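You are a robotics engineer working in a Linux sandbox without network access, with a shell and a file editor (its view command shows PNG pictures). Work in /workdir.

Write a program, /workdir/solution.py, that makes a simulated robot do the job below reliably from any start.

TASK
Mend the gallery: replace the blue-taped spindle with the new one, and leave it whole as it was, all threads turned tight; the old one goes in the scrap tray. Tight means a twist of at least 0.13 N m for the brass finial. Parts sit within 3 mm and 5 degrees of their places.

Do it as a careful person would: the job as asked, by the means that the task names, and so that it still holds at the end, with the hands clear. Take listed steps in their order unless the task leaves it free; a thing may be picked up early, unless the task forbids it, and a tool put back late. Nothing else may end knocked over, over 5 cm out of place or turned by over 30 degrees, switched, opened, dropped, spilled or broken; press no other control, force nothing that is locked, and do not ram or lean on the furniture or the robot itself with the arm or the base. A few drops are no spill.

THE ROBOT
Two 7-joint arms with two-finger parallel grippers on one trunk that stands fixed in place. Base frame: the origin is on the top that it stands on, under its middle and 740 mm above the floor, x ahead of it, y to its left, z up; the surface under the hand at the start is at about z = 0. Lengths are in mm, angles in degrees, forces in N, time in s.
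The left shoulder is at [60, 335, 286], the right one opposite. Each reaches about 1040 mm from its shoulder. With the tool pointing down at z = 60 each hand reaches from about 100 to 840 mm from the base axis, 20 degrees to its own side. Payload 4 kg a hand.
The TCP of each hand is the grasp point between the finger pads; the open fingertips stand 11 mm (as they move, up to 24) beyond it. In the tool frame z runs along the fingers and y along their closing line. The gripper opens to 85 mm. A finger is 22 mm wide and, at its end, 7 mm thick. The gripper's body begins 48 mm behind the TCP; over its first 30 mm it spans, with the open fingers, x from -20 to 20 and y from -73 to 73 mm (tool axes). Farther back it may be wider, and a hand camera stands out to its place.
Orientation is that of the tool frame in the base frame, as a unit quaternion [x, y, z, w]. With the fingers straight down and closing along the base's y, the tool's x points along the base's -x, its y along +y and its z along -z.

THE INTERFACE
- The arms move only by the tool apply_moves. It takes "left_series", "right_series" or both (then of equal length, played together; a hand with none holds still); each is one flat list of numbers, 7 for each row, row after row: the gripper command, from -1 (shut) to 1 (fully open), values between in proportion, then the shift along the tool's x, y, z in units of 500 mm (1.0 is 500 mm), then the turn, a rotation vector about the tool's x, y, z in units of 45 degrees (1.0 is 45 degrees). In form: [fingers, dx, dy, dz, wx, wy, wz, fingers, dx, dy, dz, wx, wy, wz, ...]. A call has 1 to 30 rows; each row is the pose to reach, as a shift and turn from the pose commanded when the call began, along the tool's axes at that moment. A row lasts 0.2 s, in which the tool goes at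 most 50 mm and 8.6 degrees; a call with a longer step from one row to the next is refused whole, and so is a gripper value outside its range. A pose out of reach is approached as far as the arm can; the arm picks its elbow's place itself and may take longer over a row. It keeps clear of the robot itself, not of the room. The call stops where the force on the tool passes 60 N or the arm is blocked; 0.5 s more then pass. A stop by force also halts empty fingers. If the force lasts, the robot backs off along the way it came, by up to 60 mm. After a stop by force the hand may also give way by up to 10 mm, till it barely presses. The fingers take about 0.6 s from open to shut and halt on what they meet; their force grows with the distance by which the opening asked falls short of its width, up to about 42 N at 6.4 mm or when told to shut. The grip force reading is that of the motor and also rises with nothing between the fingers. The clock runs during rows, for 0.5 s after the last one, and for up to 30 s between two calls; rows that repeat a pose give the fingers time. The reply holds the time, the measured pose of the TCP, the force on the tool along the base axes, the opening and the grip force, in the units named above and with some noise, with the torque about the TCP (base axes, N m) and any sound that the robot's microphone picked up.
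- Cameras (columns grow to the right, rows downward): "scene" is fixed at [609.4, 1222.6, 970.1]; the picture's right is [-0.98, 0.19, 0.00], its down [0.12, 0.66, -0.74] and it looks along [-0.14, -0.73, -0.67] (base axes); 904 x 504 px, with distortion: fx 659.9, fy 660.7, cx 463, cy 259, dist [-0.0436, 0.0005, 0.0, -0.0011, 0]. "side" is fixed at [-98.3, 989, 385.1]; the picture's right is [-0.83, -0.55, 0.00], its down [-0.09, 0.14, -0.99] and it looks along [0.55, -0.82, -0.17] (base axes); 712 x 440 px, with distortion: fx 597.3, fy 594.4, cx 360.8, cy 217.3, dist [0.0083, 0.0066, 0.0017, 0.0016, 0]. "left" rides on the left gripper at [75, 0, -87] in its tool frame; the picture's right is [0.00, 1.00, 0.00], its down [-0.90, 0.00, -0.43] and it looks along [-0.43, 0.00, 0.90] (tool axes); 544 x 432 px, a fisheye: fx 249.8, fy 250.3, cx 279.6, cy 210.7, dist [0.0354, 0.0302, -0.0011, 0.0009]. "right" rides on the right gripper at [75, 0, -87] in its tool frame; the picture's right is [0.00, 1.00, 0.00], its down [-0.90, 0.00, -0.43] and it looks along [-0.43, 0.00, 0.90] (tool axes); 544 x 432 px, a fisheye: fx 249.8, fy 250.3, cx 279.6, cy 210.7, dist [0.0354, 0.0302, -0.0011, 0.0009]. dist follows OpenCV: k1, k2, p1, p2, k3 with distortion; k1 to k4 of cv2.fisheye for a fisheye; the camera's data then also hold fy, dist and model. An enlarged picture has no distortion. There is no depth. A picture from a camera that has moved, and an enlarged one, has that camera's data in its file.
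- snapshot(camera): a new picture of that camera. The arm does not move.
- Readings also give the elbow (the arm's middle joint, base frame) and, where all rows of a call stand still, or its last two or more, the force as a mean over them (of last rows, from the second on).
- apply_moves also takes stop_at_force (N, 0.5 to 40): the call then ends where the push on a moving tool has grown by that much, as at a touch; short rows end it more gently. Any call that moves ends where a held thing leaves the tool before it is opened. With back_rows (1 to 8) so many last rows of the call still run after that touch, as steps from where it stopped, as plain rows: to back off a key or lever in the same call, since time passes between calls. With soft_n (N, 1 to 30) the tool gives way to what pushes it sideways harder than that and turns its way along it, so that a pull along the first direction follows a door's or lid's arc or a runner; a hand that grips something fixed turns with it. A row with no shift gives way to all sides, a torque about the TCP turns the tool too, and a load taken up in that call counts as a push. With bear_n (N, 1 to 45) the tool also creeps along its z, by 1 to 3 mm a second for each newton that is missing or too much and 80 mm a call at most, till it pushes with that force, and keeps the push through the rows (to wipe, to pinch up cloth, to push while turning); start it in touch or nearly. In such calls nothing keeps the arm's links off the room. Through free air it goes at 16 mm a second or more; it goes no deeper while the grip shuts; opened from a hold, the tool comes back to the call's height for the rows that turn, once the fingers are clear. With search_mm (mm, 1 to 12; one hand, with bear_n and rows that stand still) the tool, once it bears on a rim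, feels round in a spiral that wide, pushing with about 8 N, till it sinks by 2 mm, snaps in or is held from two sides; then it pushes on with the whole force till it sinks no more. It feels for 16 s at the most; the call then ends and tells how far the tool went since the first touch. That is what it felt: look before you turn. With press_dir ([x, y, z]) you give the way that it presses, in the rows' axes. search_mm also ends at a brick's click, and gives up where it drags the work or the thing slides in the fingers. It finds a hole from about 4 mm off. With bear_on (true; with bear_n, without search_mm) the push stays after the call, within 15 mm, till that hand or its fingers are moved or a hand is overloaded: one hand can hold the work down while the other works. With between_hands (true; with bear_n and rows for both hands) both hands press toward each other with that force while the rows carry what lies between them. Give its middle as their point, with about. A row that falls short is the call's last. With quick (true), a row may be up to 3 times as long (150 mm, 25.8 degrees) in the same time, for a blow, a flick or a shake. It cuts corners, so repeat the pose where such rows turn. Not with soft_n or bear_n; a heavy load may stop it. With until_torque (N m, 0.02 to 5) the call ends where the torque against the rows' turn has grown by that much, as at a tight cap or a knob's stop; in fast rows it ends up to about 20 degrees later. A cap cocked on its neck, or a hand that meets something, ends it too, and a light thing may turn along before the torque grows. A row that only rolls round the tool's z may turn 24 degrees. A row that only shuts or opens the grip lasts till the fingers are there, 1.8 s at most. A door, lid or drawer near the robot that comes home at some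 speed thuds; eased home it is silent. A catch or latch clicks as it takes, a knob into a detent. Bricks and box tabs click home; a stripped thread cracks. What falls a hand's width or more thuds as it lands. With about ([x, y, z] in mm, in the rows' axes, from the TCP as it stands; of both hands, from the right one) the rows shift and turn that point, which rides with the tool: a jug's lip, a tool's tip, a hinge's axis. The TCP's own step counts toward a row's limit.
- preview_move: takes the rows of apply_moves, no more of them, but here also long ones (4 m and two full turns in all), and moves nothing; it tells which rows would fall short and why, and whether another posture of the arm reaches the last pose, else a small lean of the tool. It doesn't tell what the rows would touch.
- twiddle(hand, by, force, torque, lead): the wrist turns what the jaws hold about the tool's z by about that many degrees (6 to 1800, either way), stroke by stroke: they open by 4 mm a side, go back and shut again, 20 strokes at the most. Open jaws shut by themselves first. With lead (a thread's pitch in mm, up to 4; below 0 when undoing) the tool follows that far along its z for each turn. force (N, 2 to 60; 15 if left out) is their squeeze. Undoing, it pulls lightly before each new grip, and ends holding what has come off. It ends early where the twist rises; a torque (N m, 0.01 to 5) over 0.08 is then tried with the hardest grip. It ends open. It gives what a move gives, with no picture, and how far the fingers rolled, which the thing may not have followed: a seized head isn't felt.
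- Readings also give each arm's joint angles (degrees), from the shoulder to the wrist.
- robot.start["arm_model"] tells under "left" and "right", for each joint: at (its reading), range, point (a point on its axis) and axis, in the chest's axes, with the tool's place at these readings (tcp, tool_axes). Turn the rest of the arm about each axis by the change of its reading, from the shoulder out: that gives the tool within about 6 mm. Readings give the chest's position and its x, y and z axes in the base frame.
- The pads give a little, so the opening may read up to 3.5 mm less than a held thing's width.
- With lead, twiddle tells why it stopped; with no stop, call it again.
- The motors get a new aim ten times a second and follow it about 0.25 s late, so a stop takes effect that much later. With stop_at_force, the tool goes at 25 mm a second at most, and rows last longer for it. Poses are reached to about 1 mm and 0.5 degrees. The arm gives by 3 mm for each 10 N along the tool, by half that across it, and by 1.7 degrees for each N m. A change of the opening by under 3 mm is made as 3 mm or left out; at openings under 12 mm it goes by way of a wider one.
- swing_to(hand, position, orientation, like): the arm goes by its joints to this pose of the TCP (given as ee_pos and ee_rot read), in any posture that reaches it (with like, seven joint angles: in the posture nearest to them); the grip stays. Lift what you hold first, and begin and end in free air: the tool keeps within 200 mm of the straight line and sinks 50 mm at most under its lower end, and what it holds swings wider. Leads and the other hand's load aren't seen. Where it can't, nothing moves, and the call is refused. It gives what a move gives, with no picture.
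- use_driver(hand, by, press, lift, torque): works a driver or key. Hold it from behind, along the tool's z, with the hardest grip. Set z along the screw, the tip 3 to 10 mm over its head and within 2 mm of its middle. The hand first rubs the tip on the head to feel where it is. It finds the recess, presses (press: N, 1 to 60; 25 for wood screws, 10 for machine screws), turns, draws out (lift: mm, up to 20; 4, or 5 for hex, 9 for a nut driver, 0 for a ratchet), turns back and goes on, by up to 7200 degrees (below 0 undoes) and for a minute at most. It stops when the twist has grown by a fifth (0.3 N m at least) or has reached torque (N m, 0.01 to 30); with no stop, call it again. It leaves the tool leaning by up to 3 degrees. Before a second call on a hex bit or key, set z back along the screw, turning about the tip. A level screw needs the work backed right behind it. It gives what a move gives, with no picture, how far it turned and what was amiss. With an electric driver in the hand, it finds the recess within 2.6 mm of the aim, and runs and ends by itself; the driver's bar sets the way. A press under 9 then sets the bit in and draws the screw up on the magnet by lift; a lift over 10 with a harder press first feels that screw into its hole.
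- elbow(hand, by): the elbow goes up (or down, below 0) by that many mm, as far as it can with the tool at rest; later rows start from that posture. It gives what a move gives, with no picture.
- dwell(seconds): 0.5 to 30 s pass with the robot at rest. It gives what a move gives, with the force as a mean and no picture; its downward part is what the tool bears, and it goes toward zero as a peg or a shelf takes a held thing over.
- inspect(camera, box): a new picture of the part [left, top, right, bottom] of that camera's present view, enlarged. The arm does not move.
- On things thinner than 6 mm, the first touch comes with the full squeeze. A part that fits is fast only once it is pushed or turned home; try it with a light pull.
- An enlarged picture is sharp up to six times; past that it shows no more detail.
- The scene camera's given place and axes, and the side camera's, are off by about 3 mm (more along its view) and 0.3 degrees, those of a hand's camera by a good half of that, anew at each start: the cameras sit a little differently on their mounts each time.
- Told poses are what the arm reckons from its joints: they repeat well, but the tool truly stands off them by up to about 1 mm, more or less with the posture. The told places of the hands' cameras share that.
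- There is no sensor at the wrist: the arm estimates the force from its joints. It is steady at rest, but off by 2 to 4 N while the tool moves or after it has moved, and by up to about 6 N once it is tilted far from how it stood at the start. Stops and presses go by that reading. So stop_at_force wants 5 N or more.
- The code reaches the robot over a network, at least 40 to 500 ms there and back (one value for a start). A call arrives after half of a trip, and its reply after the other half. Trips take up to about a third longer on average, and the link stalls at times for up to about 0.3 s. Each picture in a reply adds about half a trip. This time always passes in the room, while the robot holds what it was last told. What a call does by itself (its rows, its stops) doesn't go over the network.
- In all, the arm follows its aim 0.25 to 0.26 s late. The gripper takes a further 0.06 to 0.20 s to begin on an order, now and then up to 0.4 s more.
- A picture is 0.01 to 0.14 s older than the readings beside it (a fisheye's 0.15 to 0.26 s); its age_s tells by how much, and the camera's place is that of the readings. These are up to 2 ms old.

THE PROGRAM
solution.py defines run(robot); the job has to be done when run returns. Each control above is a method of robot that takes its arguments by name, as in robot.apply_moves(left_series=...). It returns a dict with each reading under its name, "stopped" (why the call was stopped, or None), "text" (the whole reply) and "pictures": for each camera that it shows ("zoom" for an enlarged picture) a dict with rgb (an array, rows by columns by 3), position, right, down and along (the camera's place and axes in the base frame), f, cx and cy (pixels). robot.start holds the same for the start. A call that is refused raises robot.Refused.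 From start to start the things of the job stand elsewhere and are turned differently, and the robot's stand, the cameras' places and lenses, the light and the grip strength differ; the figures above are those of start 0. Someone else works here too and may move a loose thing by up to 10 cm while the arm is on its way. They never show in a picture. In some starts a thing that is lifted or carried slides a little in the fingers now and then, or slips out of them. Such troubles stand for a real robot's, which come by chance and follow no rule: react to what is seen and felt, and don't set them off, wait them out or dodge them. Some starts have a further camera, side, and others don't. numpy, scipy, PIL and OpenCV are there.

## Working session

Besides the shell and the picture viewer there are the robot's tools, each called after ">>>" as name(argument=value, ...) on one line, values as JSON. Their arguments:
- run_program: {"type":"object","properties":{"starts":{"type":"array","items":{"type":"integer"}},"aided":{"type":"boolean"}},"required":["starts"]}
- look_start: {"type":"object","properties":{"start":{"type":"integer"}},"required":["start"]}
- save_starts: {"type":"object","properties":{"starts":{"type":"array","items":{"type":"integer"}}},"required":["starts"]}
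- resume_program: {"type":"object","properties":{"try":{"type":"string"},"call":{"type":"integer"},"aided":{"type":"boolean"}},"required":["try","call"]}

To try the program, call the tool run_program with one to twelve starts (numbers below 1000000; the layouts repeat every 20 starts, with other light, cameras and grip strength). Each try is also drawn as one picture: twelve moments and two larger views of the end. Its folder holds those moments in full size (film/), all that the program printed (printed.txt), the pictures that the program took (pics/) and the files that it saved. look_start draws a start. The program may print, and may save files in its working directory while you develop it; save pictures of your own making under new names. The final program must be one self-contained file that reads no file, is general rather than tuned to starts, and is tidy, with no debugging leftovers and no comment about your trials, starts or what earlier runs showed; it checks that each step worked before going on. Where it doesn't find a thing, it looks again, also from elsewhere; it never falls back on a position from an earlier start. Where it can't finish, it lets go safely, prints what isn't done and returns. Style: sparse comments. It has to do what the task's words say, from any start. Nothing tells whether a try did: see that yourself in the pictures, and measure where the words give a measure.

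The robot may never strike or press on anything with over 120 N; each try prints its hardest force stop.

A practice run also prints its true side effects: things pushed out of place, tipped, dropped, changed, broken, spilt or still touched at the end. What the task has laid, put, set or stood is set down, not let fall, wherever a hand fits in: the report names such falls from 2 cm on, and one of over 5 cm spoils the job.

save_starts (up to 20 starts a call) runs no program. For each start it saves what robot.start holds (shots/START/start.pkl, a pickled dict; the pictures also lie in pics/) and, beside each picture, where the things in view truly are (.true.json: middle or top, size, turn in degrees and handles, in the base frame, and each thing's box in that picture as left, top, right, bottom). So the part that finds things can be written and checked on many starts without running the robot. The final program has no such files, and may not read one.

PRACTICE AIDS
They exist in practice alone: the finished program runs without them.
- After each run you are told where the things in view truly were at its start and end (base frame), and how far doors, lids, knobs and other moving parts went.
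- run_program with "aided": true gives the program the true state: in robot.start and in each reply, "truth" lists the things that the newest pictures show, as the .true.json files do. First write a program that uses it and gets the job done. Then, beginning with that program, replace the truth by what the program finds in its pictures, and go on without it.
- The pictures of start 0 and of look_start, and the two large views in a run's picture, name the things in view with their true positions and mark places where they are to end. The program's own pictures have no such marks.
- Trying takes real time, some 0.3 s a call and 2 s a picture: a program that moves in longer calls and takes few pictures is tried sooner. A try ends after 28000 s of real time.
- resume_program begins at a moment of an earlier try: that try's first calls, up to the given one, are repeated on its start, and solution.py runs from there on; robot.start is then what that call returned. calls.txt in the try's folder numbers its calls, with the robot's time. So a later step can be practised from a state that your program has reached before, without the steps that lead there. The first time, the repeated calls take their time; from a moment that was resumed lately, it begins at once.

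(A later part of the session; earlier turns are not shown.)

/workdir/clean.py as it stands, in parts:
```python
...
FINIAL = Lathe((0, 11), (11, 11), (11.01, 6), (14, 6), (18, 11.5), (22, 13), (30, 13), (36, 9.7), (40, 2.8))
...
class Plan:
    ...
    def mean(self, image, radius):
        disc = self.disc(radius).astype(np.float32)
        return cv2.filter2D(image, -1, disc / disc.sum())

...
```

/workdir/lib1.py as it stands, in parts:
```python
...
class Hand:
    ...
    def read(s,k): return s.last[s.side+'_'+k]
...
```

View /workdir/runs/040_start7518/film.png

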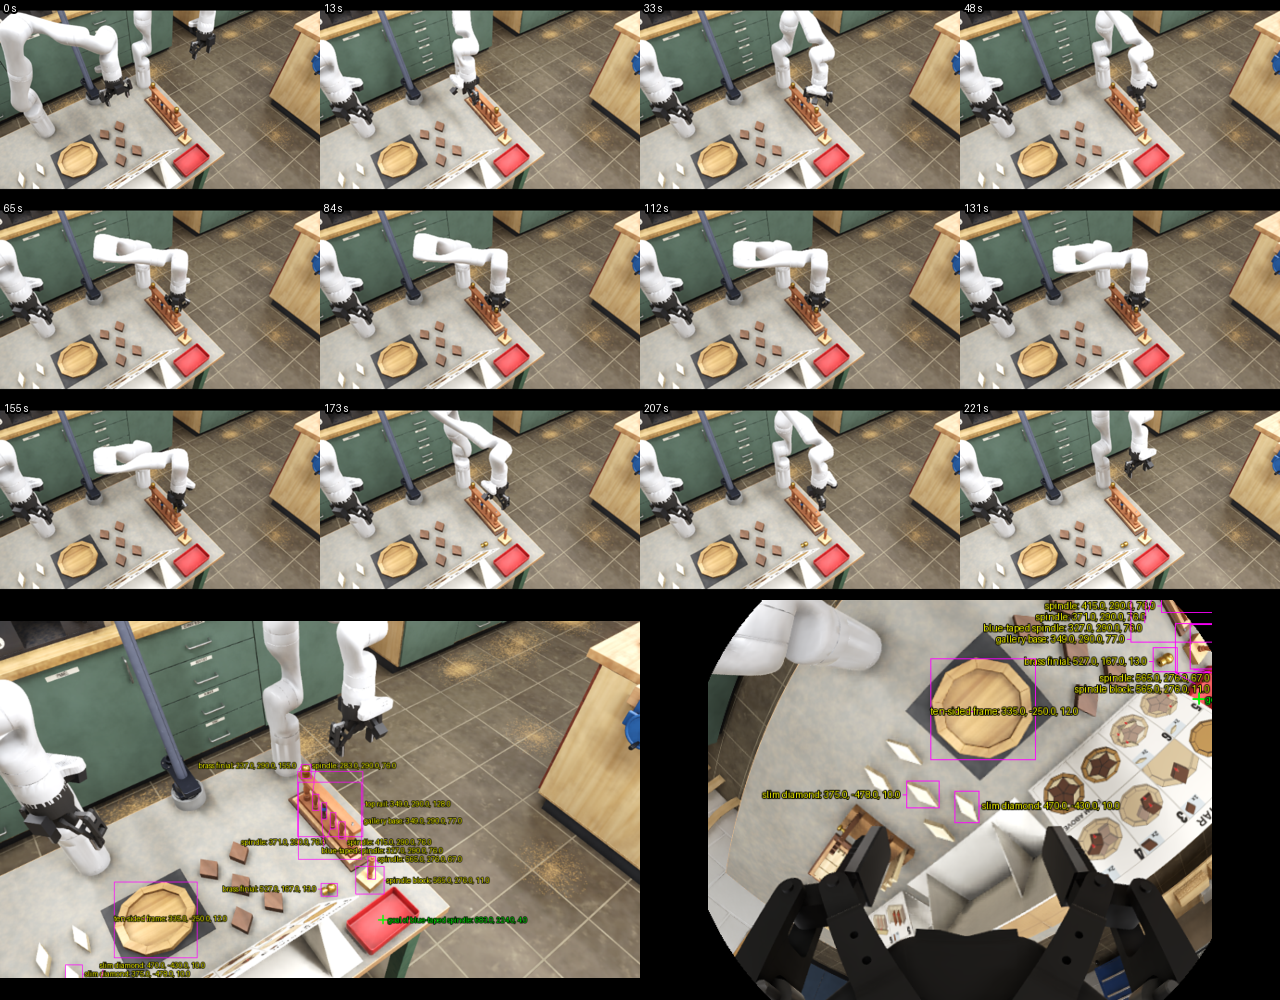

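```bash
cd /workdir; cat mont.py | head -20; python3 - <<'E'
from PIL import Image
d='runs/040_start7518/pics/'
n=['028','031','055','058','069','072']
ims=[Image.open(d+k+'_zoom.png').resize((400,400)) for k in n]
M=Image.new('RGB',(1200,800))
for i,im in enumerate(ims): M.paste(im,((i%3)*400,(i//3)*400))
M.save('pics/m7518.png')
E
cat src/z_debug.py | head -80; cat lg.sh q.sh mk.sh
```

```text
import sys,cv2,numpy as np
def mont(files,out,cols=2,w=None):
    ims=[cv2.imread(f) if isinstance(f,str) else f for f in files]
    w=w or max(i.shape[1] for i in ims)
    ims=[cv2.resize(i,(w,round(i.shape[0]*w/i.shape[1])),interpolation=cv2.INTER_AREA) for i in ims]
    h=max(i.shape[0] for i in ims)
    ims=[cv2.copyMakeBorder(i,0,h-i.shape[0],0,0,0) for i in ims]
    while len(ims)%cols: ims.append(ims[0]*0)
    cv2.imwrite(out,np.vstack([np.hstack(ims[r:r+cols]) for r in range(0,len(ims),cols)]))
if __name__=='__main__':
    mont(sys.argv[4:],sys.argv[1],int(sys.argv[2]),int(sys.argv[3]))


# ======== debugging wrapper (not part of the final program)
import pickle, traceback, inspect as _ins
_LOG=open('dbg.txt','w'); _FITS=[]; _N=[0]; _JOB=[]; _TRUTH={}
np.set_printoptions(suppress=True,linewidth=200)
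def _say(*a): print(*a,file=_LOG,flush=True)
def _who():
    return '/'.join([f.function for f in _ins.stack()[2:12][::-1] if f.function[0] not in '_<' and f.function not in('run','measure','go','play','travel','attempt','persist','move','bring','stand','look_from','look','zoom','g','view_held','from_both_sides') and f.filename==_who.__code__.co_filename])
_fit0=fit
def _fit(views,shape,guess,give,reach,axes=np.eye(3)):
    r=_fit0(views,shape,guess,give,reach,axes); w=_who()
    name=[k for k,v in globals().items() if v is shape][0]
    _say('  FIT',len(_FITS),w,name,r[0].p.round(2),'d',(r[0].p-guess.p).round(2),'rot',rotvec(r[0].R@guess.R.T).round(2),'share %.2f'%r[1])
    _FITS.append(dict(who=w,shape=name,pics=[v.lens['_n'] for v in views],eyes=[(v.eye,v.axes) for v in views],pose=tuple(r[0]),guess=tuple(guess),give=give,reach=reach,axes=axes,share=r[1]))
    return r
fit=_fit
_play0=Arm.play
_INJECT=[]
def _play(self,steps,**o):
    try:
        for inj in list(_INJECT):
            if self.load and inj['part'] in self.load.name and inj['who'] in _who():
                _INJECT.remove(inj); _inject(self,**inj)
        return _play0(self,steps,**o)
    finally:
        P=self.pose; r=self.reply
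        _say('#%d'%_N[0],r.get('t'),_who(),P.p,'e',(P.p-self.aim.p).round(1),'yaw %.1f'%self.yaw_of(P),np.degrees(P.R[:2,2]).round(1),'F',r[self.side+'_force'],'Mz',r[self.side+'_moment'][2],'w',self.width,r[self.side+'_grasp_force'],'j',np.round(r[self.side+'_joint angles']).astype(int),(r['stopped'] or '')[:150],*[l[:200] for l in r['text'].split('\n') if 'sound' in l or 'out of reach' in l])
Arm.play=_play
def _inject(arm,part,who,at,yaw=0,lean=0,roll=0):
    J=_JOB[0]; load=arm.load; back=arm.aim; _say('INJECT',part,who,at); print('INJECT',part,at)
    if roll: return _flip(J,arm,load,roll,at)
    arm.travel(Pose(J.on_gallery(*at).p,down(yaw,lean)@spin(X*roll))); arm.load=None
    arm.grip(load.gap+10); arm.go(arm.aim.p-60*arm.aim.R[:,2]); arm.grip(0); arm.travel(Pose(at_height(back.p,max(back.p[2],220)),back.R)); arm.load=load
    arm.grip(0)
def _flip(J,arm,rail,by,at):
    other=J.other; hold=arm.hold
    arm.travel(Pose(HANDOVER, down(90))); pose=upright(place(arm.load_pose,7*UP)-7*UP,90)
    J.take_end(rail,90-by); arm.let_go(); other.play(other.roll_rows(other.aim,by,0))
    J.reach_in(rail,rail.grips(pose)[0],gap=60); arm.grip(0); other.load=None; other.grip(60); other.go(other.aim.p-90*other.aim.R[:,2]); J.make_room()
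    arm.travel(Pose(J.on_gallery(*at).p,down(0))); arm.feel(-60*UP); arm.grip(56); arm.go(arm.aim.p+150*UP); arm.load=rail; arm.grip(0)
_cl0=Job.check_load
def _cl(self,*a,**k):
    h=self.arm.hold; m=_cl0(self,*a,**k); _say('  MOVED',h is not self.arm.hold,h.p.round(1),'slant %.1f'%self.arm.slant,'hold',self.arm.hold.p.round(1)); return m
Job.check_load=_cl
_at0=Job.attempt
def _at(self,step,*a):
    ok=_at0(self,step,*a)
    if not ok:
        m=('FAILED',step.__name__,*[getattr(x,'name','') for x in a[:1]],'|',str(self.setback)[:150],'| t',self.arm.reply.get('t'),'#%d'%_N[0]); _say(*m); print(*m)
    return ok
Job.attempt=_at
class _Spy:
    def __init__(s,r): s._r=r; s.start=r.start; s.Refused=r.Refused; s.pics=[]
    def __getattr__(s,k):
        f=getattr(s._r,k)
        def g(**kw):
            r=f(**kw); _N[0]+=1
            for p in (r.get('pictures') or {}).values():
                p['_n']=len(s.pics); s.pics.append(dict(p,rgb=cv2.imencode('.png',p['rgb'])[1],who=_who(),call=_N[0]))
                _say('#%d'%_N[0],'PIC',p['_n'],k,_who(),*[(t['name'][:9],t.get('centre'),t['yaw'],t.get('tilt')) for t in r.get('truth') or [] if any(n in t['name'] for n in('finial','spindle','rail','base'))])
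            if k=='preview_move': _say('#%d'%_N[0],'PREVIEW',r['text'][:160].replace('\n',' '))
            if k=='twiddle': _say('#%d'%_N[0],'TWIDDLE',r.get('t'),r.get('fingers rolled'),r.get('left_ee_pos'),r.get('left_joint angles'),r['stopped'])
            if k=='swing_to': _say('#%d'%_N[0],'SWING',r.get('t'),r.get(kw['hand']+'_joint angles'),r['stopped'])
            return r
        return g
_init0=Job.__init__
def _init(self,r): _JOB.append(self); _init0(self,r)
Job.__init__=_init
_run=run
def run(robot):
    spy=_Spy(robot)
    _INJECT.extend(_PLANS.get(round(robot.start['left_ee_pos'][0],1),[]))
    try: _run(spy)
    except Exception as e:
        _say(traceback.format_exc()); print('EXC',repr(e)[:200],[f.name for f in traceback.extract_tb(e.__traceback__)][3:])
    finally:
        J=_JOB[0]
        pickle.dump(dict(pics=spy.pics,fits=_FITS,mount=J.mount,grey=getattr(J.colours,'grey',0),bench=getattr(J.colours,'bench',0),gallery=J.gallery and tuple(J.gallery)),open('dbg.pkl','wb'))
_PLANS={}
#!/bin/sh
# lg.sh run from to [width]
awk -v a=$2 -v b=$3 '/^#/{n=substr($1,2)+0} n>=a&&n<=b' runs/$1/dbg.txt | sed -E 's/ +/ /g; s/\[ /[/g; s/ \]/]/g; s/(PIC [0-9]+ [a-z]+ [^ ]+).*/\1/' | cut -c1-${4:-210}
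#!/bin/sh
# q.sh run from to [width]: condensed log
./lg.sh $1 $2 $3 ${4:-150} | grep -v "PIC\|settle\|search_bench \[\|back_off\|measure_on_posts \[" | awk '!/FIT/ || /share (0\.[5-9]|1)/ || !/share/'
cd /workdir; cat src/[a-e]_*.py > clean.py; cat clean.py src/z_debug.py > solution.py; python3 -c "import ast;ast.parse(open('solution.py').read())"; wc -l clean.py
```

View /workdir/pics/m7518.png

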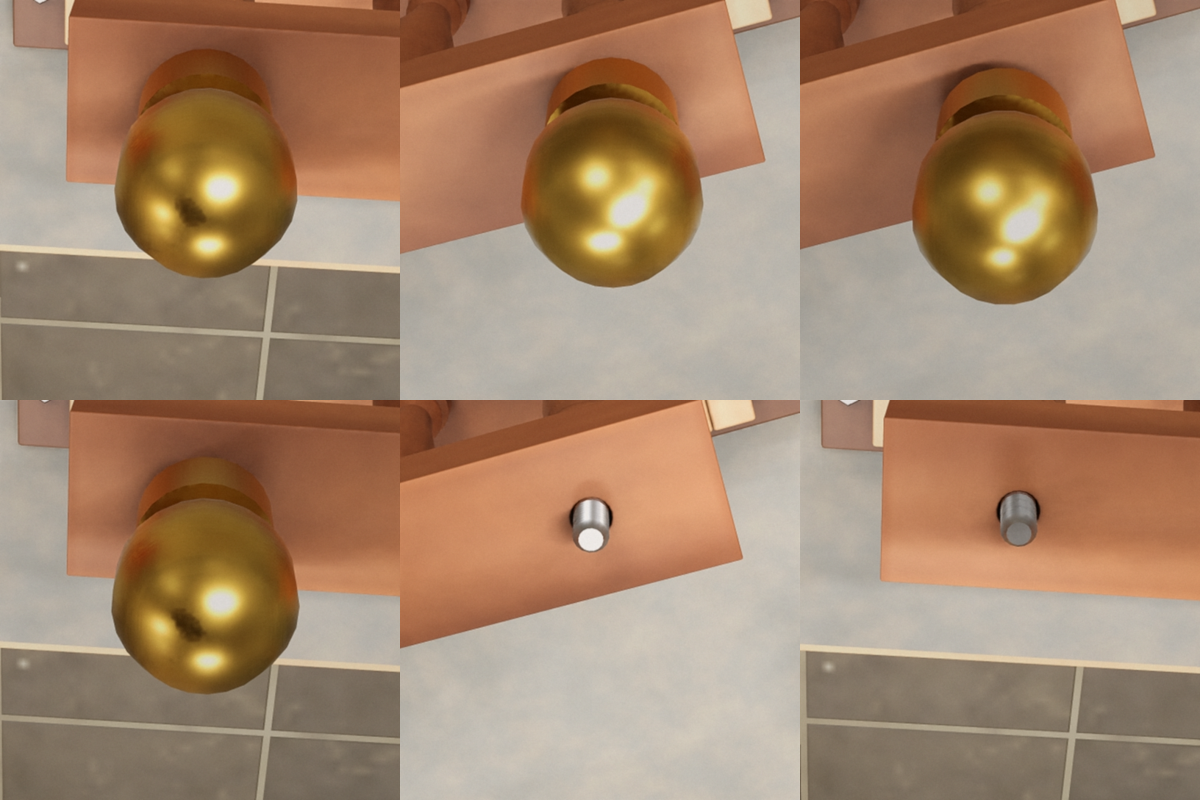

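```bash
cd /workdir; python3 - <<'E'
import inj
E
cat inj.py; sh mk.sh; tail -3 solution.py
```

```text
import pickle,re,sys
def plans(P):
    out={round(pickle.load(open(f'/workdir/shots/{s}/start.pkl','rb'))['left_ee_pos'][0],1):[dict(zip(('part','who','at','yaw','lean','roll'),i)) for i in v] for s,v in P.items()}
    assert len(out)==len(P)
    s=open('/workdir/src/z_debug.py').read()
    s=s[:s.index('\n_PLANS=')]+'\n_PLANS='+repr(out)+'\n'
    open('/workdir/src/z_debug.py','w').write(s)
1514 clean.py
        J=_JOB[0]
        pickle.dump(dict(pics=spy.pics,fits=_FITS,mount=J.mount,grey=getattr(J.colours,'grey',0),bench=getattr(J.colours,'bench',0),gallery=J.gallery and tuple(J.gallery)),open('dbg.pkl','wb'))
_PLANS={}
```

>>> run_program(starts=[7518], aided=true)

```text
start 7518: the program ran to its end; ended at 225 s after 75 calls; force stops 0; side effects: none; picture: runs/041_start7518/film.png
truly, at the start (base frame, mm): spindle middle [416.0, 290.0, 76.0], turned -180.0 degrees; spindle middle [372.0, 290.0, 76.0], turned -180.0 degrees; spindle middle [565.0, 276.0, 67.0], turned -172.0 degrees; spindle middle [284.0, 290.0, 76.0], turned -180.0 degrees; top rail middle [350.0, 290.0, 128.0], turned 180.0 degrees; brass finial middle [462.0, 290.0, 155.0], turned -180.0 degrees; brass finial middle [238.0, 290.0, 155.0], turned -180.0 degrees; blue-taped spindle middle [328.0, 290.0, 76.0], turned -180.0 degrees; scrap tray top [683.0, 224.0, 4.0], turned -177.0 degrees; broad diamond middle [375.0, -22.0, 10.0], turned -86.0 degrees; broad diamond middle [470.0, 25.0, 10.0], turned -83.0 degrees; broad diamond middle [280.0, 25.0, 10.0], turned -96.0 degrees; broad diamond middle [470.0, -70.0, 10.0], turned -99.0 degrees; broad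 diamond middle [280.0, -70.0, 10.0], turned -82.0 degrees; parquetry leaflet middle [639.0, -90.0, 133.0], turned -90.0 degrees; gallery base middle [350.0, 290.0, 77.0], turned -180.0 degrees
truly, at the end (base frame, mm): spindle middle [415.0, 290.0, 76.0], turned -180.0 degrees; spindle middle [371.0, 290.0, 76.0], turned -179.0 degrees; spindle middle [565.0, 276.0, 67.0], turned -172.0 degrees; spindle middle [283.0, 290.0, 76.0], turned -179.0 degrees; top rail middle [349.0, 290.0, 128.0], turned -180.0 degrees; brass finial middle [416.0, 179.0, 13.0], turned -44.0 degrees; brass finial middle [237.0, 290.0, 155.0], turned -180.0 degrees; blue-taped spindle middle [327.0, 290.0, 76.0], turned -179.0 degrees; scrap tray top [683.0, 224.0, 4.0], turned -177.0 degrees; gallery base middle [349.0, 290.0, 77.0], turned -180.0 degrees; spindle block middle [565.0, 276.0, 11.0], turned -172.0 degrees; ten-sided frame middle [335.0, -250.0, 12.0], turned -90.0 degrees; slim diamond middle [375.0, -478.0, 10.0], turned -86.0 degrees; slim diamond middle [470.0, -430.0, 10.0], turned -99.0 degrees
FAILED unscrew far finial | the far finial is not where it should be | t 181.3 #54
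FAILED unscrew far finial | the far finial is not where it should be | t 201.0 #62
FAILED unscrew far finial | the far finial is not where it should be | t 210.9 #68
FAILED unscrew far finial | the far finial is not where it should be | t 221.0 #74
Stopped: the far finial is not where it should be. Not done: unscrew the far finial, take off the far finial, unscrew the near finial, take off the near finial, take off the rail, take out the old spindle, fit the new spindle, put the rail back, put on the far finial, tighten the far finial, put on the near finial, tighten the near finial, leave the old spindle in the tray, leave the gallery whole
```

```bash
cd /workdir; awk '/^#/{n=substr($1,2)+0} n>=20&&n<=55' runs/041_start7518/dbg.txt | sed -E 's/ +/ /g; s/\[ /[/g; s/ \]/]/g' | sed -E "s/\('(spindle|blue-tape|top rail|gallery b|spindle b)'[^)]*\)//g" | cut -c1-250
```

```text
#20 PIC 8 inspect survey/calibrate      ('brass fin', [462.0, 290.0, 155.0], -180.0, 0) ('brass fin', [238.0, 290.0, 155.0], -180.0, 0)   
 FIT 2 survey/calibrate FINIAL [237.03 291.04 135.] d [-1.03 -1.88 0.] rot [0. 0. 0.] share 0.82
 FIT 3 survey/calibrate FINIAL [464.3 290.12 135.] d [2.24 -1.31 0.] rot [0. 0. 0.] share 0.81
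 FIT 4 survey/calibrate FINIAL [238.53 291.29 135.] d [0.47 -1.63 0.] rot [0. 0. 0.] share 0.90
 FIT 5 survey/calibrate FINIAL [464.68 289.49 135.] d [2.63 -1.94 0.] rot [0. 0. 0.] share 1.00
 FIT 6 survey/calibrate FINIAL [236.86 292.16 135.] d [-1.2 -0.76 0.] rot [0. 0. 0.] share 0.88
 FIT 7 survey/calibrate FINIAL [463.18 290.59 135.] d [1.13 -0.84 0.] rot [0. 0. 0.] share 0.80
 FIT 8 survey/calibrate FINIAL [462.77 289.43 135.] d [0.71 -1.99 0.] rot [0. 0. 0.] share 0.65
 FIT 9 survey/calibrate FINIAL [461.93 288.38 135.] d [-0.12 -3.05 0.] rot [0. 0. 0.] share 0.66
 FIT 10 survey/calibrate FINIAL [462.36 288.92 135.] d [0.31 -2.51 0.] rot [0. 0. 0.] share 0.54
 FIT 11 survey/calibrate FINIAL [462.24 289.59 135.] d [0.18 -1.83 0.] rot [0. 0. 0.] share 0.62
 FIT 12 survey/calibrate FINIAL [238.01 292.64 135.] d [-0.32 0.45 0.] rot [0. 0. 0.] share 0.82
 FIT 13 survey/calibrate FINIAL [463.52 290.54 135.] d [1.09 1.2 0.] rot [0. 0. 0.] share 0.82
 FIT 14 survey/calibrate FINIAL [238. 291.57 135.] d [-0.33 -0.62 0.] rot [0. 0. 0.] share 0.92
 FIT 15 survey/calibrate FINIAL [462.2 289.28 135.] d [-0.23 -0.06 0.] rot [0. 0. 0.] share 0.77
 FIT 16 survey/calibrate FINIAL [238.63 292.18 135.] d [0.3 -0.01 0.] rot [0. 0. 0.] share 0.84
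 FIT 17 survey/calibrate FINIAL [462.33 289.34 135.] d [-0.1 0. 0.] rot [0. 0. 0.] share 0.78
 FIT 18 survey/calibrate FINIAL [462.27 289.58 135.] d [-0.17 0.25 0.] rot [0. 0. 0.] share 0.99
 FIT 19 survey/calibrate FINIAL [462.08 289.03 135.] d [-0.36 -0.3 0.] rot [0. 0. 0.] share 0.94
 FIT 20 survey/calibrate FINIAL [462.05 289.55 135.] d [-0.38 0.22 0.] rot [0. 0. 0.] share 0.92
 FIT 21 survey/calibrate FINIAL [462.78 289.89 135.] d [0.35 0.56 0.] rot [0. 0. 0.] share 0.97
 FIT 22 survey/choose_spot/spare_in SPINDLE [565.84 274.5 14.] d [1.84 0.5 0.] rot [0. 0. 0.] share 0.88
#21 42.6 unscrew/measure_on_post [462.2 289.1 217.] e [-0.1 -0.4 0.] yaw -86.4 [0.1 -0.1] F [-1.0, 0.4, 0.5] Mz 0.05 w 85.1 0.0 j [-13 21 -25 101 10 60 71] 
#22 PIC 9 inspect unscrew/measure_on_post      ('brass fin', [462.0, 290.0, 155.0], -180.0, 0) ('brass fin', [238.0, 290.0, 155.0], -180.0, 0)   
#23 48.1 unscrew/measure_on_post [462.4 289.2 216.8] e [0.1 -0.3 -0.2] yaw 73.4 [0.2 -0.] F [0.5, 0.0, 0.7] Mz -0.04 w 85.1 0.1 j [12 18 9 102 -3 60 -76] 
#24 PIC 10 inspect unscrew/measure_on_post      ('brass fin', [462.0, 290.0, 155.0], -180.0, 0) ('brass fin', [238.0, 290.0, 155.0], -180.0, 0)   
 FIT 23 unscrew/measure_on_post FINIAL [462.1 289.5 135.45] d [-0.24 0.01 0.45] rot [0. 0. 0.] share 0.97
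 FIT 24 unscrew/measure_on_post FINIAL [462.09 289.51 135.46] d [-0.24 0.01 -2.54] rot [0. 0. 0.] share 0.97
 FIT 25 unscrew/measure_on_post FINIAL [462.25 290.85 135.79] d [-0.08 1.35 -5.21] rot [0. 0. 0.] share 0.54
#25 55.3 unscrew/turn_finial/reach_in [462.1 289.2 216.7] e [0. -0.3 -0.3] yaw -141.5 [-0.2 -0.2] F [-0.7, -0.4, -0.3] Mz 0.05 w 37.6 0.1 j [-23 23 -39 101 16 62 120] 
#26 58.3 unscrew/turn_finial/reach_in/feel [462.5 289.1 175.2] e [0.4 -0.4 -0.3] yaw -141.4 [-0.1 -0.] F [-0.7, 0.6, 0.7] Mz 0.11 w 37.6 0.1 j [-21 27 -38 105 19 55 117] 
#27 59.6 unscrew/turn_finial/reach_in/settle [462.5 289.2 175.2] e [0.4 -0.3 -0.3] yaw -141.4 [-0.1 -0.] F [-0.2, 0.5, 0.9] Mz 0.07 w 37.6 0.0 j [-21 27 -38 105 19 55 117] 
#28 65.1 unscrew/turn_finial/stroke [461.5 288.7 174.1] e [-0.6 -0.8 -0.7] yaw 128.7 [-0. 0.3] F [-2.4, -0.1, -2.1] Mz -0.09 w 25.5 31.2 j [56 53 93 108 -54 82 -79] 
#29 74.3 unscrew/turn_finial/stroke [461.5 288.5 174.8] e [-0.6 -1. -0.7] yaw 128.9 [-0.3 0.1] F [-3.2, 0.0, -0.2] Mz -0.01 w 25.5 18.5 j [56 50 90 108 -51 79 -81] 
#30 84.1 unscrew/turn_finial/stroke [461. 288.4 175.7] e [-1.1 -1.1 -0.6] yaw 128.9 [-0.1 0.] F [-3.4, 1.3, -2.1] Mz -0.14 w 25.5 17.4 j [56 53 93 108 -53 82 -79] 
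#31 94.1 unscrew/turn_finial/stroke [461.3 288.1 176.6] e [-0.8 -1.4 -0.4] yaw 128.6 [-0.1 0.] F [-3.0, 1.7, -2.4] Mz -0.01 w 25.5 18.6 j [56 54 94 108 -54 83 -78] 
#32 104.4 unscrew/turn_finial/stroke [461.1 288.1 177.1] e [-1. -1.4 -0.7] yaw 128.8 [0. 0.1] F [-2.5, 0.5, -2.3] Mz -0.06 w 25.5 18.2 j [57 51 91 108 -52 80 -81] 
#33 113.5 unscrew/turn_finial/stroke [461.3 288.1 177.6] e [-0.8 -1.4 -0.9] yaw 128.9 [0. 0.1] F [-3.8, 1.1, -1.1] Mz 0.01 w 25.5 18.7 j [57 51 91 108 -52 80 -81] 
#34 123.4 unscrew/turn_finial/stroke [461.4 288.5 179.3] e [-0.7 -1. 0.] yaw 128.9 [-0. -0.1] F [-3.0, -0.1, -1.2] Mz 0.02 w 25.5 18.9 j [56 50 91 107 -52 80 -81] 
#35 133.3 unscrew/turn_finial/stroke [461.5 288.1 179.7] e [-0.6 -1.4 -0.3] yaw 128.9 [0. 0.] F [-3.2, 0.0, -1.8] Mz -0.1 w 25.5 18.5 j [56 56 97 107 -55 86 -77] 
#36 135.2 unscrew/leave_finial/grip [461.9 289. 179.4] e [-0.2 -0.5 -0.6] yaw 128.7 [0.1 -0.] F [-0.4, 0.2, 0.9] Mz 0.06 w 37.6 0.2 j [56 55 96 107 -55 85 -77] 
#37 136.8 unscrew/leave_finial [462.2 289.7 220.7] e [0.1 0.2 0.7] yaw 128.7 [0.1 -0.] F [-0.1, -1.2, -0.8] Mz -0.23 w 37.6 0.0 j [57 52 99 103 -51 89 -80] 
#38 139.4 unscrew/measure_on_post [462.7 289.3 217.5] e [0.4 -0.2 0.5] yaw 73.7 [-0.1 -0.2] F [-0.2, -0.3, 0.4] Mz 0.18 w 84.7 0.1 j [57 42 88 103 -43 79 -34] 
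#39 PIC 11 inspect unscrew/measure_on_post      ('brass fin', [463.0, 289.0, 161.0], 172.0, 0) ('brass fin', [239.0, 289.0, 155.0], -180.0, 0)   
#40 145.0 unscrew/measure_on_post [462.6 289.2 218.1] e [0.3 -0.3 1.1] yaw -86.6 [0.2 0.1] F [0.7, -0.2, 0.6] Mz 0.01 w 84.7 0.0 j [39 22 45 103 -17 62 99] 
#41 PIC 12 inspect unscrew/measure_on_post      ('brass fin', [463.0, 289.0, 161.0], 172.0, 0) ('brass fin', [239.0, 289.0, 155.0], -180.0, 0)   
 FIT 26 unscrew/measure_on_post FINIAL [461.42 286.05 139.03] d [-0.92 -3.45 4.03] rot [0. 0. 0.] share 0.00
 FIT 27 unscrew/measure_on_post FINIAL [462.05 288.99 140.02] d [-0.28 -0.51 2.02] rot [0. 0. 0.] share 0.97
 FIT 28 unscrew/measure_on_post FINIAL [462.06 288.99 140.04] d [-0.28 -0.51 -0.96] rot [0. 0. 0.] share 0.97
#42 148.3 unscrew/turn_finial/reach_in [461.8 289. 217.5] e [-0.3 0. 0.5] yaw -141.7 [0.1 -0.1] F [0.0, -0.3, 0.6] Mz -0.1 w 38.4 0.1 j [29 19 31 103 -11 61 148] 
#43 151.1 unscrew/turn_finial/reach_in/feel [462.1 288.6 180.6] e [0. -0.4 0.6] yaw -141.6 [0. -0.1] F [0.4, 0.1, 0.1] Mz 0.18 w 38.0 0.1 j [29 23 32 106 -14 55 151] 
#44 152.3 unscrew/turn_finial/reach_in/settle [462.2 288.5 180.9] e [0.1 -0.5 0.9] yaw -141.6 [0.2 -0.2] F [0.3, -0.1, -0.1] Mz 0.18 w 38.0 0.0 j [29 23 32 106 -14 55 151] 
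#45 158.1 unscrew/turn_finial/stroke [461.8 288.8 179.8] e [-0.3 -0.2 0.5] yaw 116.5 [-0.3 -0.1] F [-1.7, 0.5, 1.6] Mz 0.25 w 25.5 31.0 j [56 60 101 107 -58 91 -62] 
#46 166.9 unscrew/turn_finial/stroke [462.5 287.8 181.3] e [0.4 -1.2 1.3] yaw 116.1 [0.4 -0.2] F [1.1, -0.8, 1.9] Mz -0.08 w 25.5 17.7 j [56 61 102 108 -59 92 -61] 
#47 168.3 unscrew/leave_finial/grip [462.5 288.5 180.2] e [0.4 -0.5 0.2] yaw 116.1 [0.1 0.1] F [0.4, 0.1, -0.2] Mz 0.05 w 37.6 0.1 j [56 61 102 107 -59 92 -61] 
#48 169.9 unscrew/leave_finial [462.4 288.8 220.8] e [0.3 -0.2 0.8] yaw 116.1 [0.1 0.1] F [-0.4, -0.4, -0.5] Mz -0.1 w 37.6 0.0 j [56 57 105 103 -55 95 -63] 
#49 172.4 unscrew/measure_on_post [462.5 289.1 217.7] e [0.2 -0.4 0.7] yaw 73.5 [0.1 -0.1] F [0.8, -1.2, 0.2] Mz 0.22 w 85.1 0.1 j [57 50 97 104 -50 87 -26] 
#50 PIC 13 inspect unscrew/measure_on_post      ('brass fin', [416.0, 179.0, 13.0], -44.0, 85) ('brass fin', [237.0, 290.0, 155.0], -180.0, 0)   
#51 177.9 unscrew/measure_on_post [462.8 289.3 217.9] e [0.5 -0.2 0.9] yaw -86.4 [0.2 0.] F [-0.3, -0.3, -0.3] Mz 0.0 w 85.1 0.2 j [45 24 56 103 -22 64 104] 
#52 PIC 14 inspect unscrew/measure_on_post      ('brass fin', [416.0, 179.0, 13.0], -44.0, 85) ('brass fin', [237.0, 290.0, 155.0], -180.0, 0)   
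 FIT 29 unscrew/measure_on_post FINIAL [468.32 287.2 135.35] d [5.99 -2.29 0.35] rot [0. 0. 0.] share 0.14
 FIT 30 unscrew/measure_on_post FINIAL [467.24 284.38 139.14] d [4.91 -5.11 1.14] rot [0. 0. 0.] share 0.14
 FIT 31 unscrew/measure_on_post FINIAL [458.6 283.62 141.3] d [-3.73 -5.88 0.3] rot [0. 0. 0.] share 0.17
#53 180.0 back_off/grip [462.7 289.3 217.8] e [0.4 -0.2 0.8] yaw -86.3 [0.2 0.] F [-0.3, -0.4, -0.1] Mz 0.0 w 85.1 0.0 j [45 24 56 103 -22 64 104] 
#54 181.3 back_off [462.7 289.3 217.8] e [0.4 -0.2 0.8] yaw -86.3 [0.2 0.] F [-0.2, -0.1, -0.3] Mz -0.01 w 85.1 0.1 j [45 24 56 103 -22 64 104] 
FAILED unscrew far finial | the far finial is not where it should be | t 181.3 #54
#55 183.1 straighten/swing [462.6 289.6 350.8] e [0.3 0.1 0.8] yaw -86.2 [0.2 0.] F [0.1, -0.7, 0.8] Mz -0.16 w 85.1 0.1 j [50 18 61 86 -15 86 98] 
```

```bash
cd /workdir; cat > t10.py <<'E'
import re,glob,sys,numpy as np
for f in sorted(sum([glob.glob(f'runs/{r}_*/dbg.txt') for r in sys.argv[1:]],[])):
    L=open(f).read().split('\n'); out=[]; js=[]; fits=[]; who=None
    def flush():
        global js,fits
        if fits:
            b=max(fits); out.append((who,b[1],b[2],js[-2:]))
        js=[];fits=[]
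    for i,l in enumerate(L):
        if l.startswith('#') and 'measure_on_post ' in l and 'PIC' not in l and 'straighten' not in l:
            if fits: flush()
            who=l.split()[2]
            js.append(int(re.search(r' j \[(.*?)\]',l).group(1).split()[2]))
        elif 'FIT' in l and 'measure_on_post FINIAL' in l:
            p=[float(v) for v in re.search(r'FINIAL \[(.*?)\]',l).group(1).split()]
            fits.append((float(l.split()[-1]),p[0],p[2]))
    flush()
    xs=sorted({round(o[1]/100) for o in out}); xm=np.mean([min(o[1] for o in out),max(o[1] for o in out)])
    s=f.split('/')[1].ljust(15)
    for sel in (lambda o:o[1]>xm-1, lambda o:o[1]<xm-1):
        oo=[o for o in out if sel(o)]
        if not oo: continue
        z0=oo[0][2]
        s+=' | %.1f'%z0+''.join(' %s%.1f(%d)'%(o[0][0],o[2]-z0,max(o[3],key=abs)) for o in oo[1:])
    print(s)
E
python3 t10.py 036 038 039 041
```

```text
036_start100    | 135.4 u6.2(81) l6.2(72) m6.0(-18) s5.9(-18) s0.1(19) | 135.4 u6.5(-53) l6.0(16) m6.2(29) s6.0(29) s0.0(54)
036_start101    | 134.9 u6.0(88) l6.2(-23) m6.1(50) s6.1(50) s-0.1(20) | 134.9 u6.2(-50) l6.0(13) m6.1(-12) s6.2(-12) s0.2(50)
036_start102    | 134.0 u6.2(92) l6.1(57) m5.9(15) s6.1(15) s-0.1(16) | 134.3 u6.1(-50) l6.1(-50) m6.1(37) s6.1(37) s-0.1(49) s-0.1(50)
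036_start103    | 135.1 u6.1(89) l5.9(-20) m5.9(52) s5.9(52) s0.0(22) s-0.4(-97) | 135.1 u5.9(-52) l6.1(-53) m6.1(-32) s6.1(-32) s-0.0(-52)
036_start104    | 135.0 u5.6(82) l5.7(62) m5.5(47) s5.7(46) s-0.3(18) | 134.8 u5.9(-51) l5.7(-16) m6.0(24) s6.2(24) s0.0(53)
036_start105    | 134.1 u6.1(82) l6.0(42) m6.3(32) s6.1(33) s-0.0(14) | 134.0 u6.1(-39) l6.4(-37) m6.0(11) s6.2(11) s0.1(-41)
036_start106    | 134.4 u5.9(85) l6.4(-19) m6.1(42) s6.1(-18) s0.2(17) | 134.3 u5.9(-52) l6.0(-53) m6.2(14) s6.2(14) s0.1(54)
036_start107    | 135.0 u6.3(84) l6.2(29) m6.1(15) s5.9(15) s0.1(16) s0.1(-104) s-0.0(-110) | 135.3 u6.2(-41) l6.1(-39) m6.1(-15) s6.1(-16) s0.1(-42)
036_start108    | 134.3 u6.3(84) l6.1(-17) m6.2(30) s6.3(31) s0.0(-14) s-0.2(-107) | 134.7 u6.2(-39) l6.3(-36) m6.2(-30) s6.2(-30) s0.2(-39) s0.2(-40)
036_start109    | 135.2 u6.0(82) l6.0(66) m5.9(-15) s5.9(-15) s-0.3(14) | 135.2 u5.7(-37) l5.8(-37) m5.9(13) s6.0(12) s-0.1(-39)
036_start110    | 134.9 u6.1(89) l6.0(-19) m6.0(50) s5.9(50) s-0.1(20) s-0.4(-98) | 134.8 u5.9(-52) l6.0(-53) m6.0(-30) s6.1(-30) s-0.2(43)
036_start111    | 135.0 u6.4(81) l6.4(62) m6.5(51) s6.5(50) s0.2(22) | 135.3 u6.0(-52) l6.1(-54) m6.0(27) s6.0(27) s-0.1(54)
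038_start112    | 134.0 u6.1(80) l6.0(61) m6.2(54) s6.2(54) s-0.2(-78) | 134.4 u6.0(-53) l6.1(-54) m5.5(-18) s5.7(-18) s-0.5(52)
038_start113    | 135.1 u5.9(91) l5.9(21) m5.9(24) s6.0(24) s-0.2(-75) | 135.2 u6.2(-38) l6.1(-37) m6.1(-13) s6.1(-13) s-0.1(-37)
038_start114    | 134.8 u6.1(84) l5.8(-31) m6.1(45) s5.9(45) s-0.3(-76) | 134.5 u6.2(-38) l6.3(-36) m6.2(-31) s6.3(-31) s0.2(-39)
038_start115    | 134.8 u5.9(94) l6.0(-30) m5.9(49) s6.0(-19) s-0.3(-79) | 134.7 u5.9(-51) l5.8(-16) m5.9(-15) s5.8(-16) s-0.2(53)
038_start116    | 135.3 u6.0(82) l5.9(63) m5.8(45) s5.8(44) s-0.1(-76) | 135.2 u6.0(-52) l5.9(-53) m5.8(-43) s5.9(-42) s-0.2(-45)
038_start117    | 135.1 u6.1(94) l6.1(-23) m0.5(61) m6.0(-17) s6.0(-17) s0.2(-78) | 135.1 u6.4(-52) l6.2(-54) m6.1(-23) s6.1(-23) s0.1(53)
038_start118    | 134.7 u5.7(82) l5.7(64) m5.7(51) s5.6(-18) s-0.2(-79) | 134.2 u6.1(-51) l6.1(-18) m6.1(-22) s6.1(-20) s0.2(52)
038_start119    | 135.1 u6.0(81) l5.9(60) m5.9(54) s6.2(-28) s-0.2(-73) | 135.1 u5.8(-52) l5.7(-17) m5.9(-16) s6.0(-16) s-0.1(52)
038_start120    | 134.6 u6.1(93) l6.0(38) m6.0(24) s6.1(23) s-0.1(-79) | 134.7 u5.9(-53) l6.2(16) m5.9(22) s5.9(22) s-0.1(56)
038_start122    | 134.5 u5.8(92) l6.0(38) m6.1(48) s6.0(44) s0.0(-81) | 134.5 u6.2(-50) l6.0(-50) m5.9(-23) s5.9(-22) s0.1(43)
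038_start125    | 134.3 u6.2(84) l5.8(-30) m5.9(49) s6.0(49) s-0.1(-76) | 134.4 u6.1(-39) l6.1(-37) m6.1(-35) s5.9(-35) s0.0(-39)
038_start127    | 135.0 u6.3(84) l6.3(40) m2.2(14) m6.1(39) s6.1(40) s-0.2(-78) | 135.3 u6.2(-42) l6.1(-42) m5.8(-20) s5.9(-20) s-0.1(-40)
039_start202    | 135.1 u6.2(93) l6.1(56) m6.0(-30) s6.1(-30) s-0.1(-78) | 135.3 u6.0(-50) l6.2(-50) m6.0(-28) s6.0(-28) s-0.3(43)
039_start209    | 135.2 u6.3(87) l6.1(22) m5.9(27) s6.3(27) s-0.1(-79) | 135.2 u6.2(-38) l6.4(-37) m6.4(-13) s6.3(-14) s0.4(-37)
039_start213    | 135.0 u6.2(86) l6.2(32) m6.1(-13) s5.9(-13) s0.1(-75) | 135.3 u5.7(-37) l5.9(-35) m5.8(14) s5.8(14) s-0.0(-38)
039_start218    | 135.2 u5.7(78) l5.8(58) m5.9(48) s5.7(-20) s-0.2(-80) | 135.1 u5.9(-52) l5.7(-54) m5.8(-24) s5.8(-24) s-0.3(51)
039_start225    | 134.3 u6.2(82) l6.1(42) m6.1(42) s6.0(41) s-0.2(-76) | 134.4 u5.9(-39) l6.1(-37) m1.6(-13) m6.2(-13) s6.1(-13) s0.1(-39)
039_start227    | 135.2 u6.2(92) l5.7(39) m6.0(-13) s6.0(-13) s-0.2(-79) | 135.1 u6.5(-42) l6.5(-41) m6.1(-18) s6.1(-18) s0.1(-35)
039_start235    | 134.6 u6.4(91) l6.5(-21) m6.3(50) s6.3(50) s0.2(-79) | 135.1 u5.8(-52) l5.9(-54) m6.2(-14) s5.9(-14) s-0.3(54)
039_start248    | 135.2 u5.8(83) l5.9(41) m5.8(44) s6.1(-14) s0.1(-75) | 135.0 u5.9(-39) l5.7(-37) m6.0(-33) s5.9(-33) s-0.3(-35)
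039_start250    | 133.6 u5.9(87) l6.1(-31) m6.1(51) s6.2(-21) s-0.0(-79) | 134.0 u5.8(-52) l5.8(-54) m5.8(-14) s5.6(-14) s-0.3(52)
039_start261    | 135.4 u6.4(89) l6.8(-23) m6.4(51) s6.3(50) s0.2(-81) | 135.5 u6.0(-52) l6.1(-53) m6.0(-22) s6.3(-21) s-0.1(52)
039_start276    | 134.8 u6.1(89) l6.1(-32) m6.1(53) s6.2(-28) s0.0(-74) | 134.8 u5.9(-52) l5.9(-53) m5.9(-22) s6.0(-22) s-0.1(51)
039_start297    | 134.6 u6.0(82) l6.1(63) m5.9(35) s6.0(35) s0.1(-71) | 134.6 u6.2(-51) l6.0(13) m6.0(-23) s6.1(-23) s0.1(53)
041_start7518   | 135.4 u4.6(88) u5.3(-19) | 141.3 u0.1(-20) u-0.7(-19)
```

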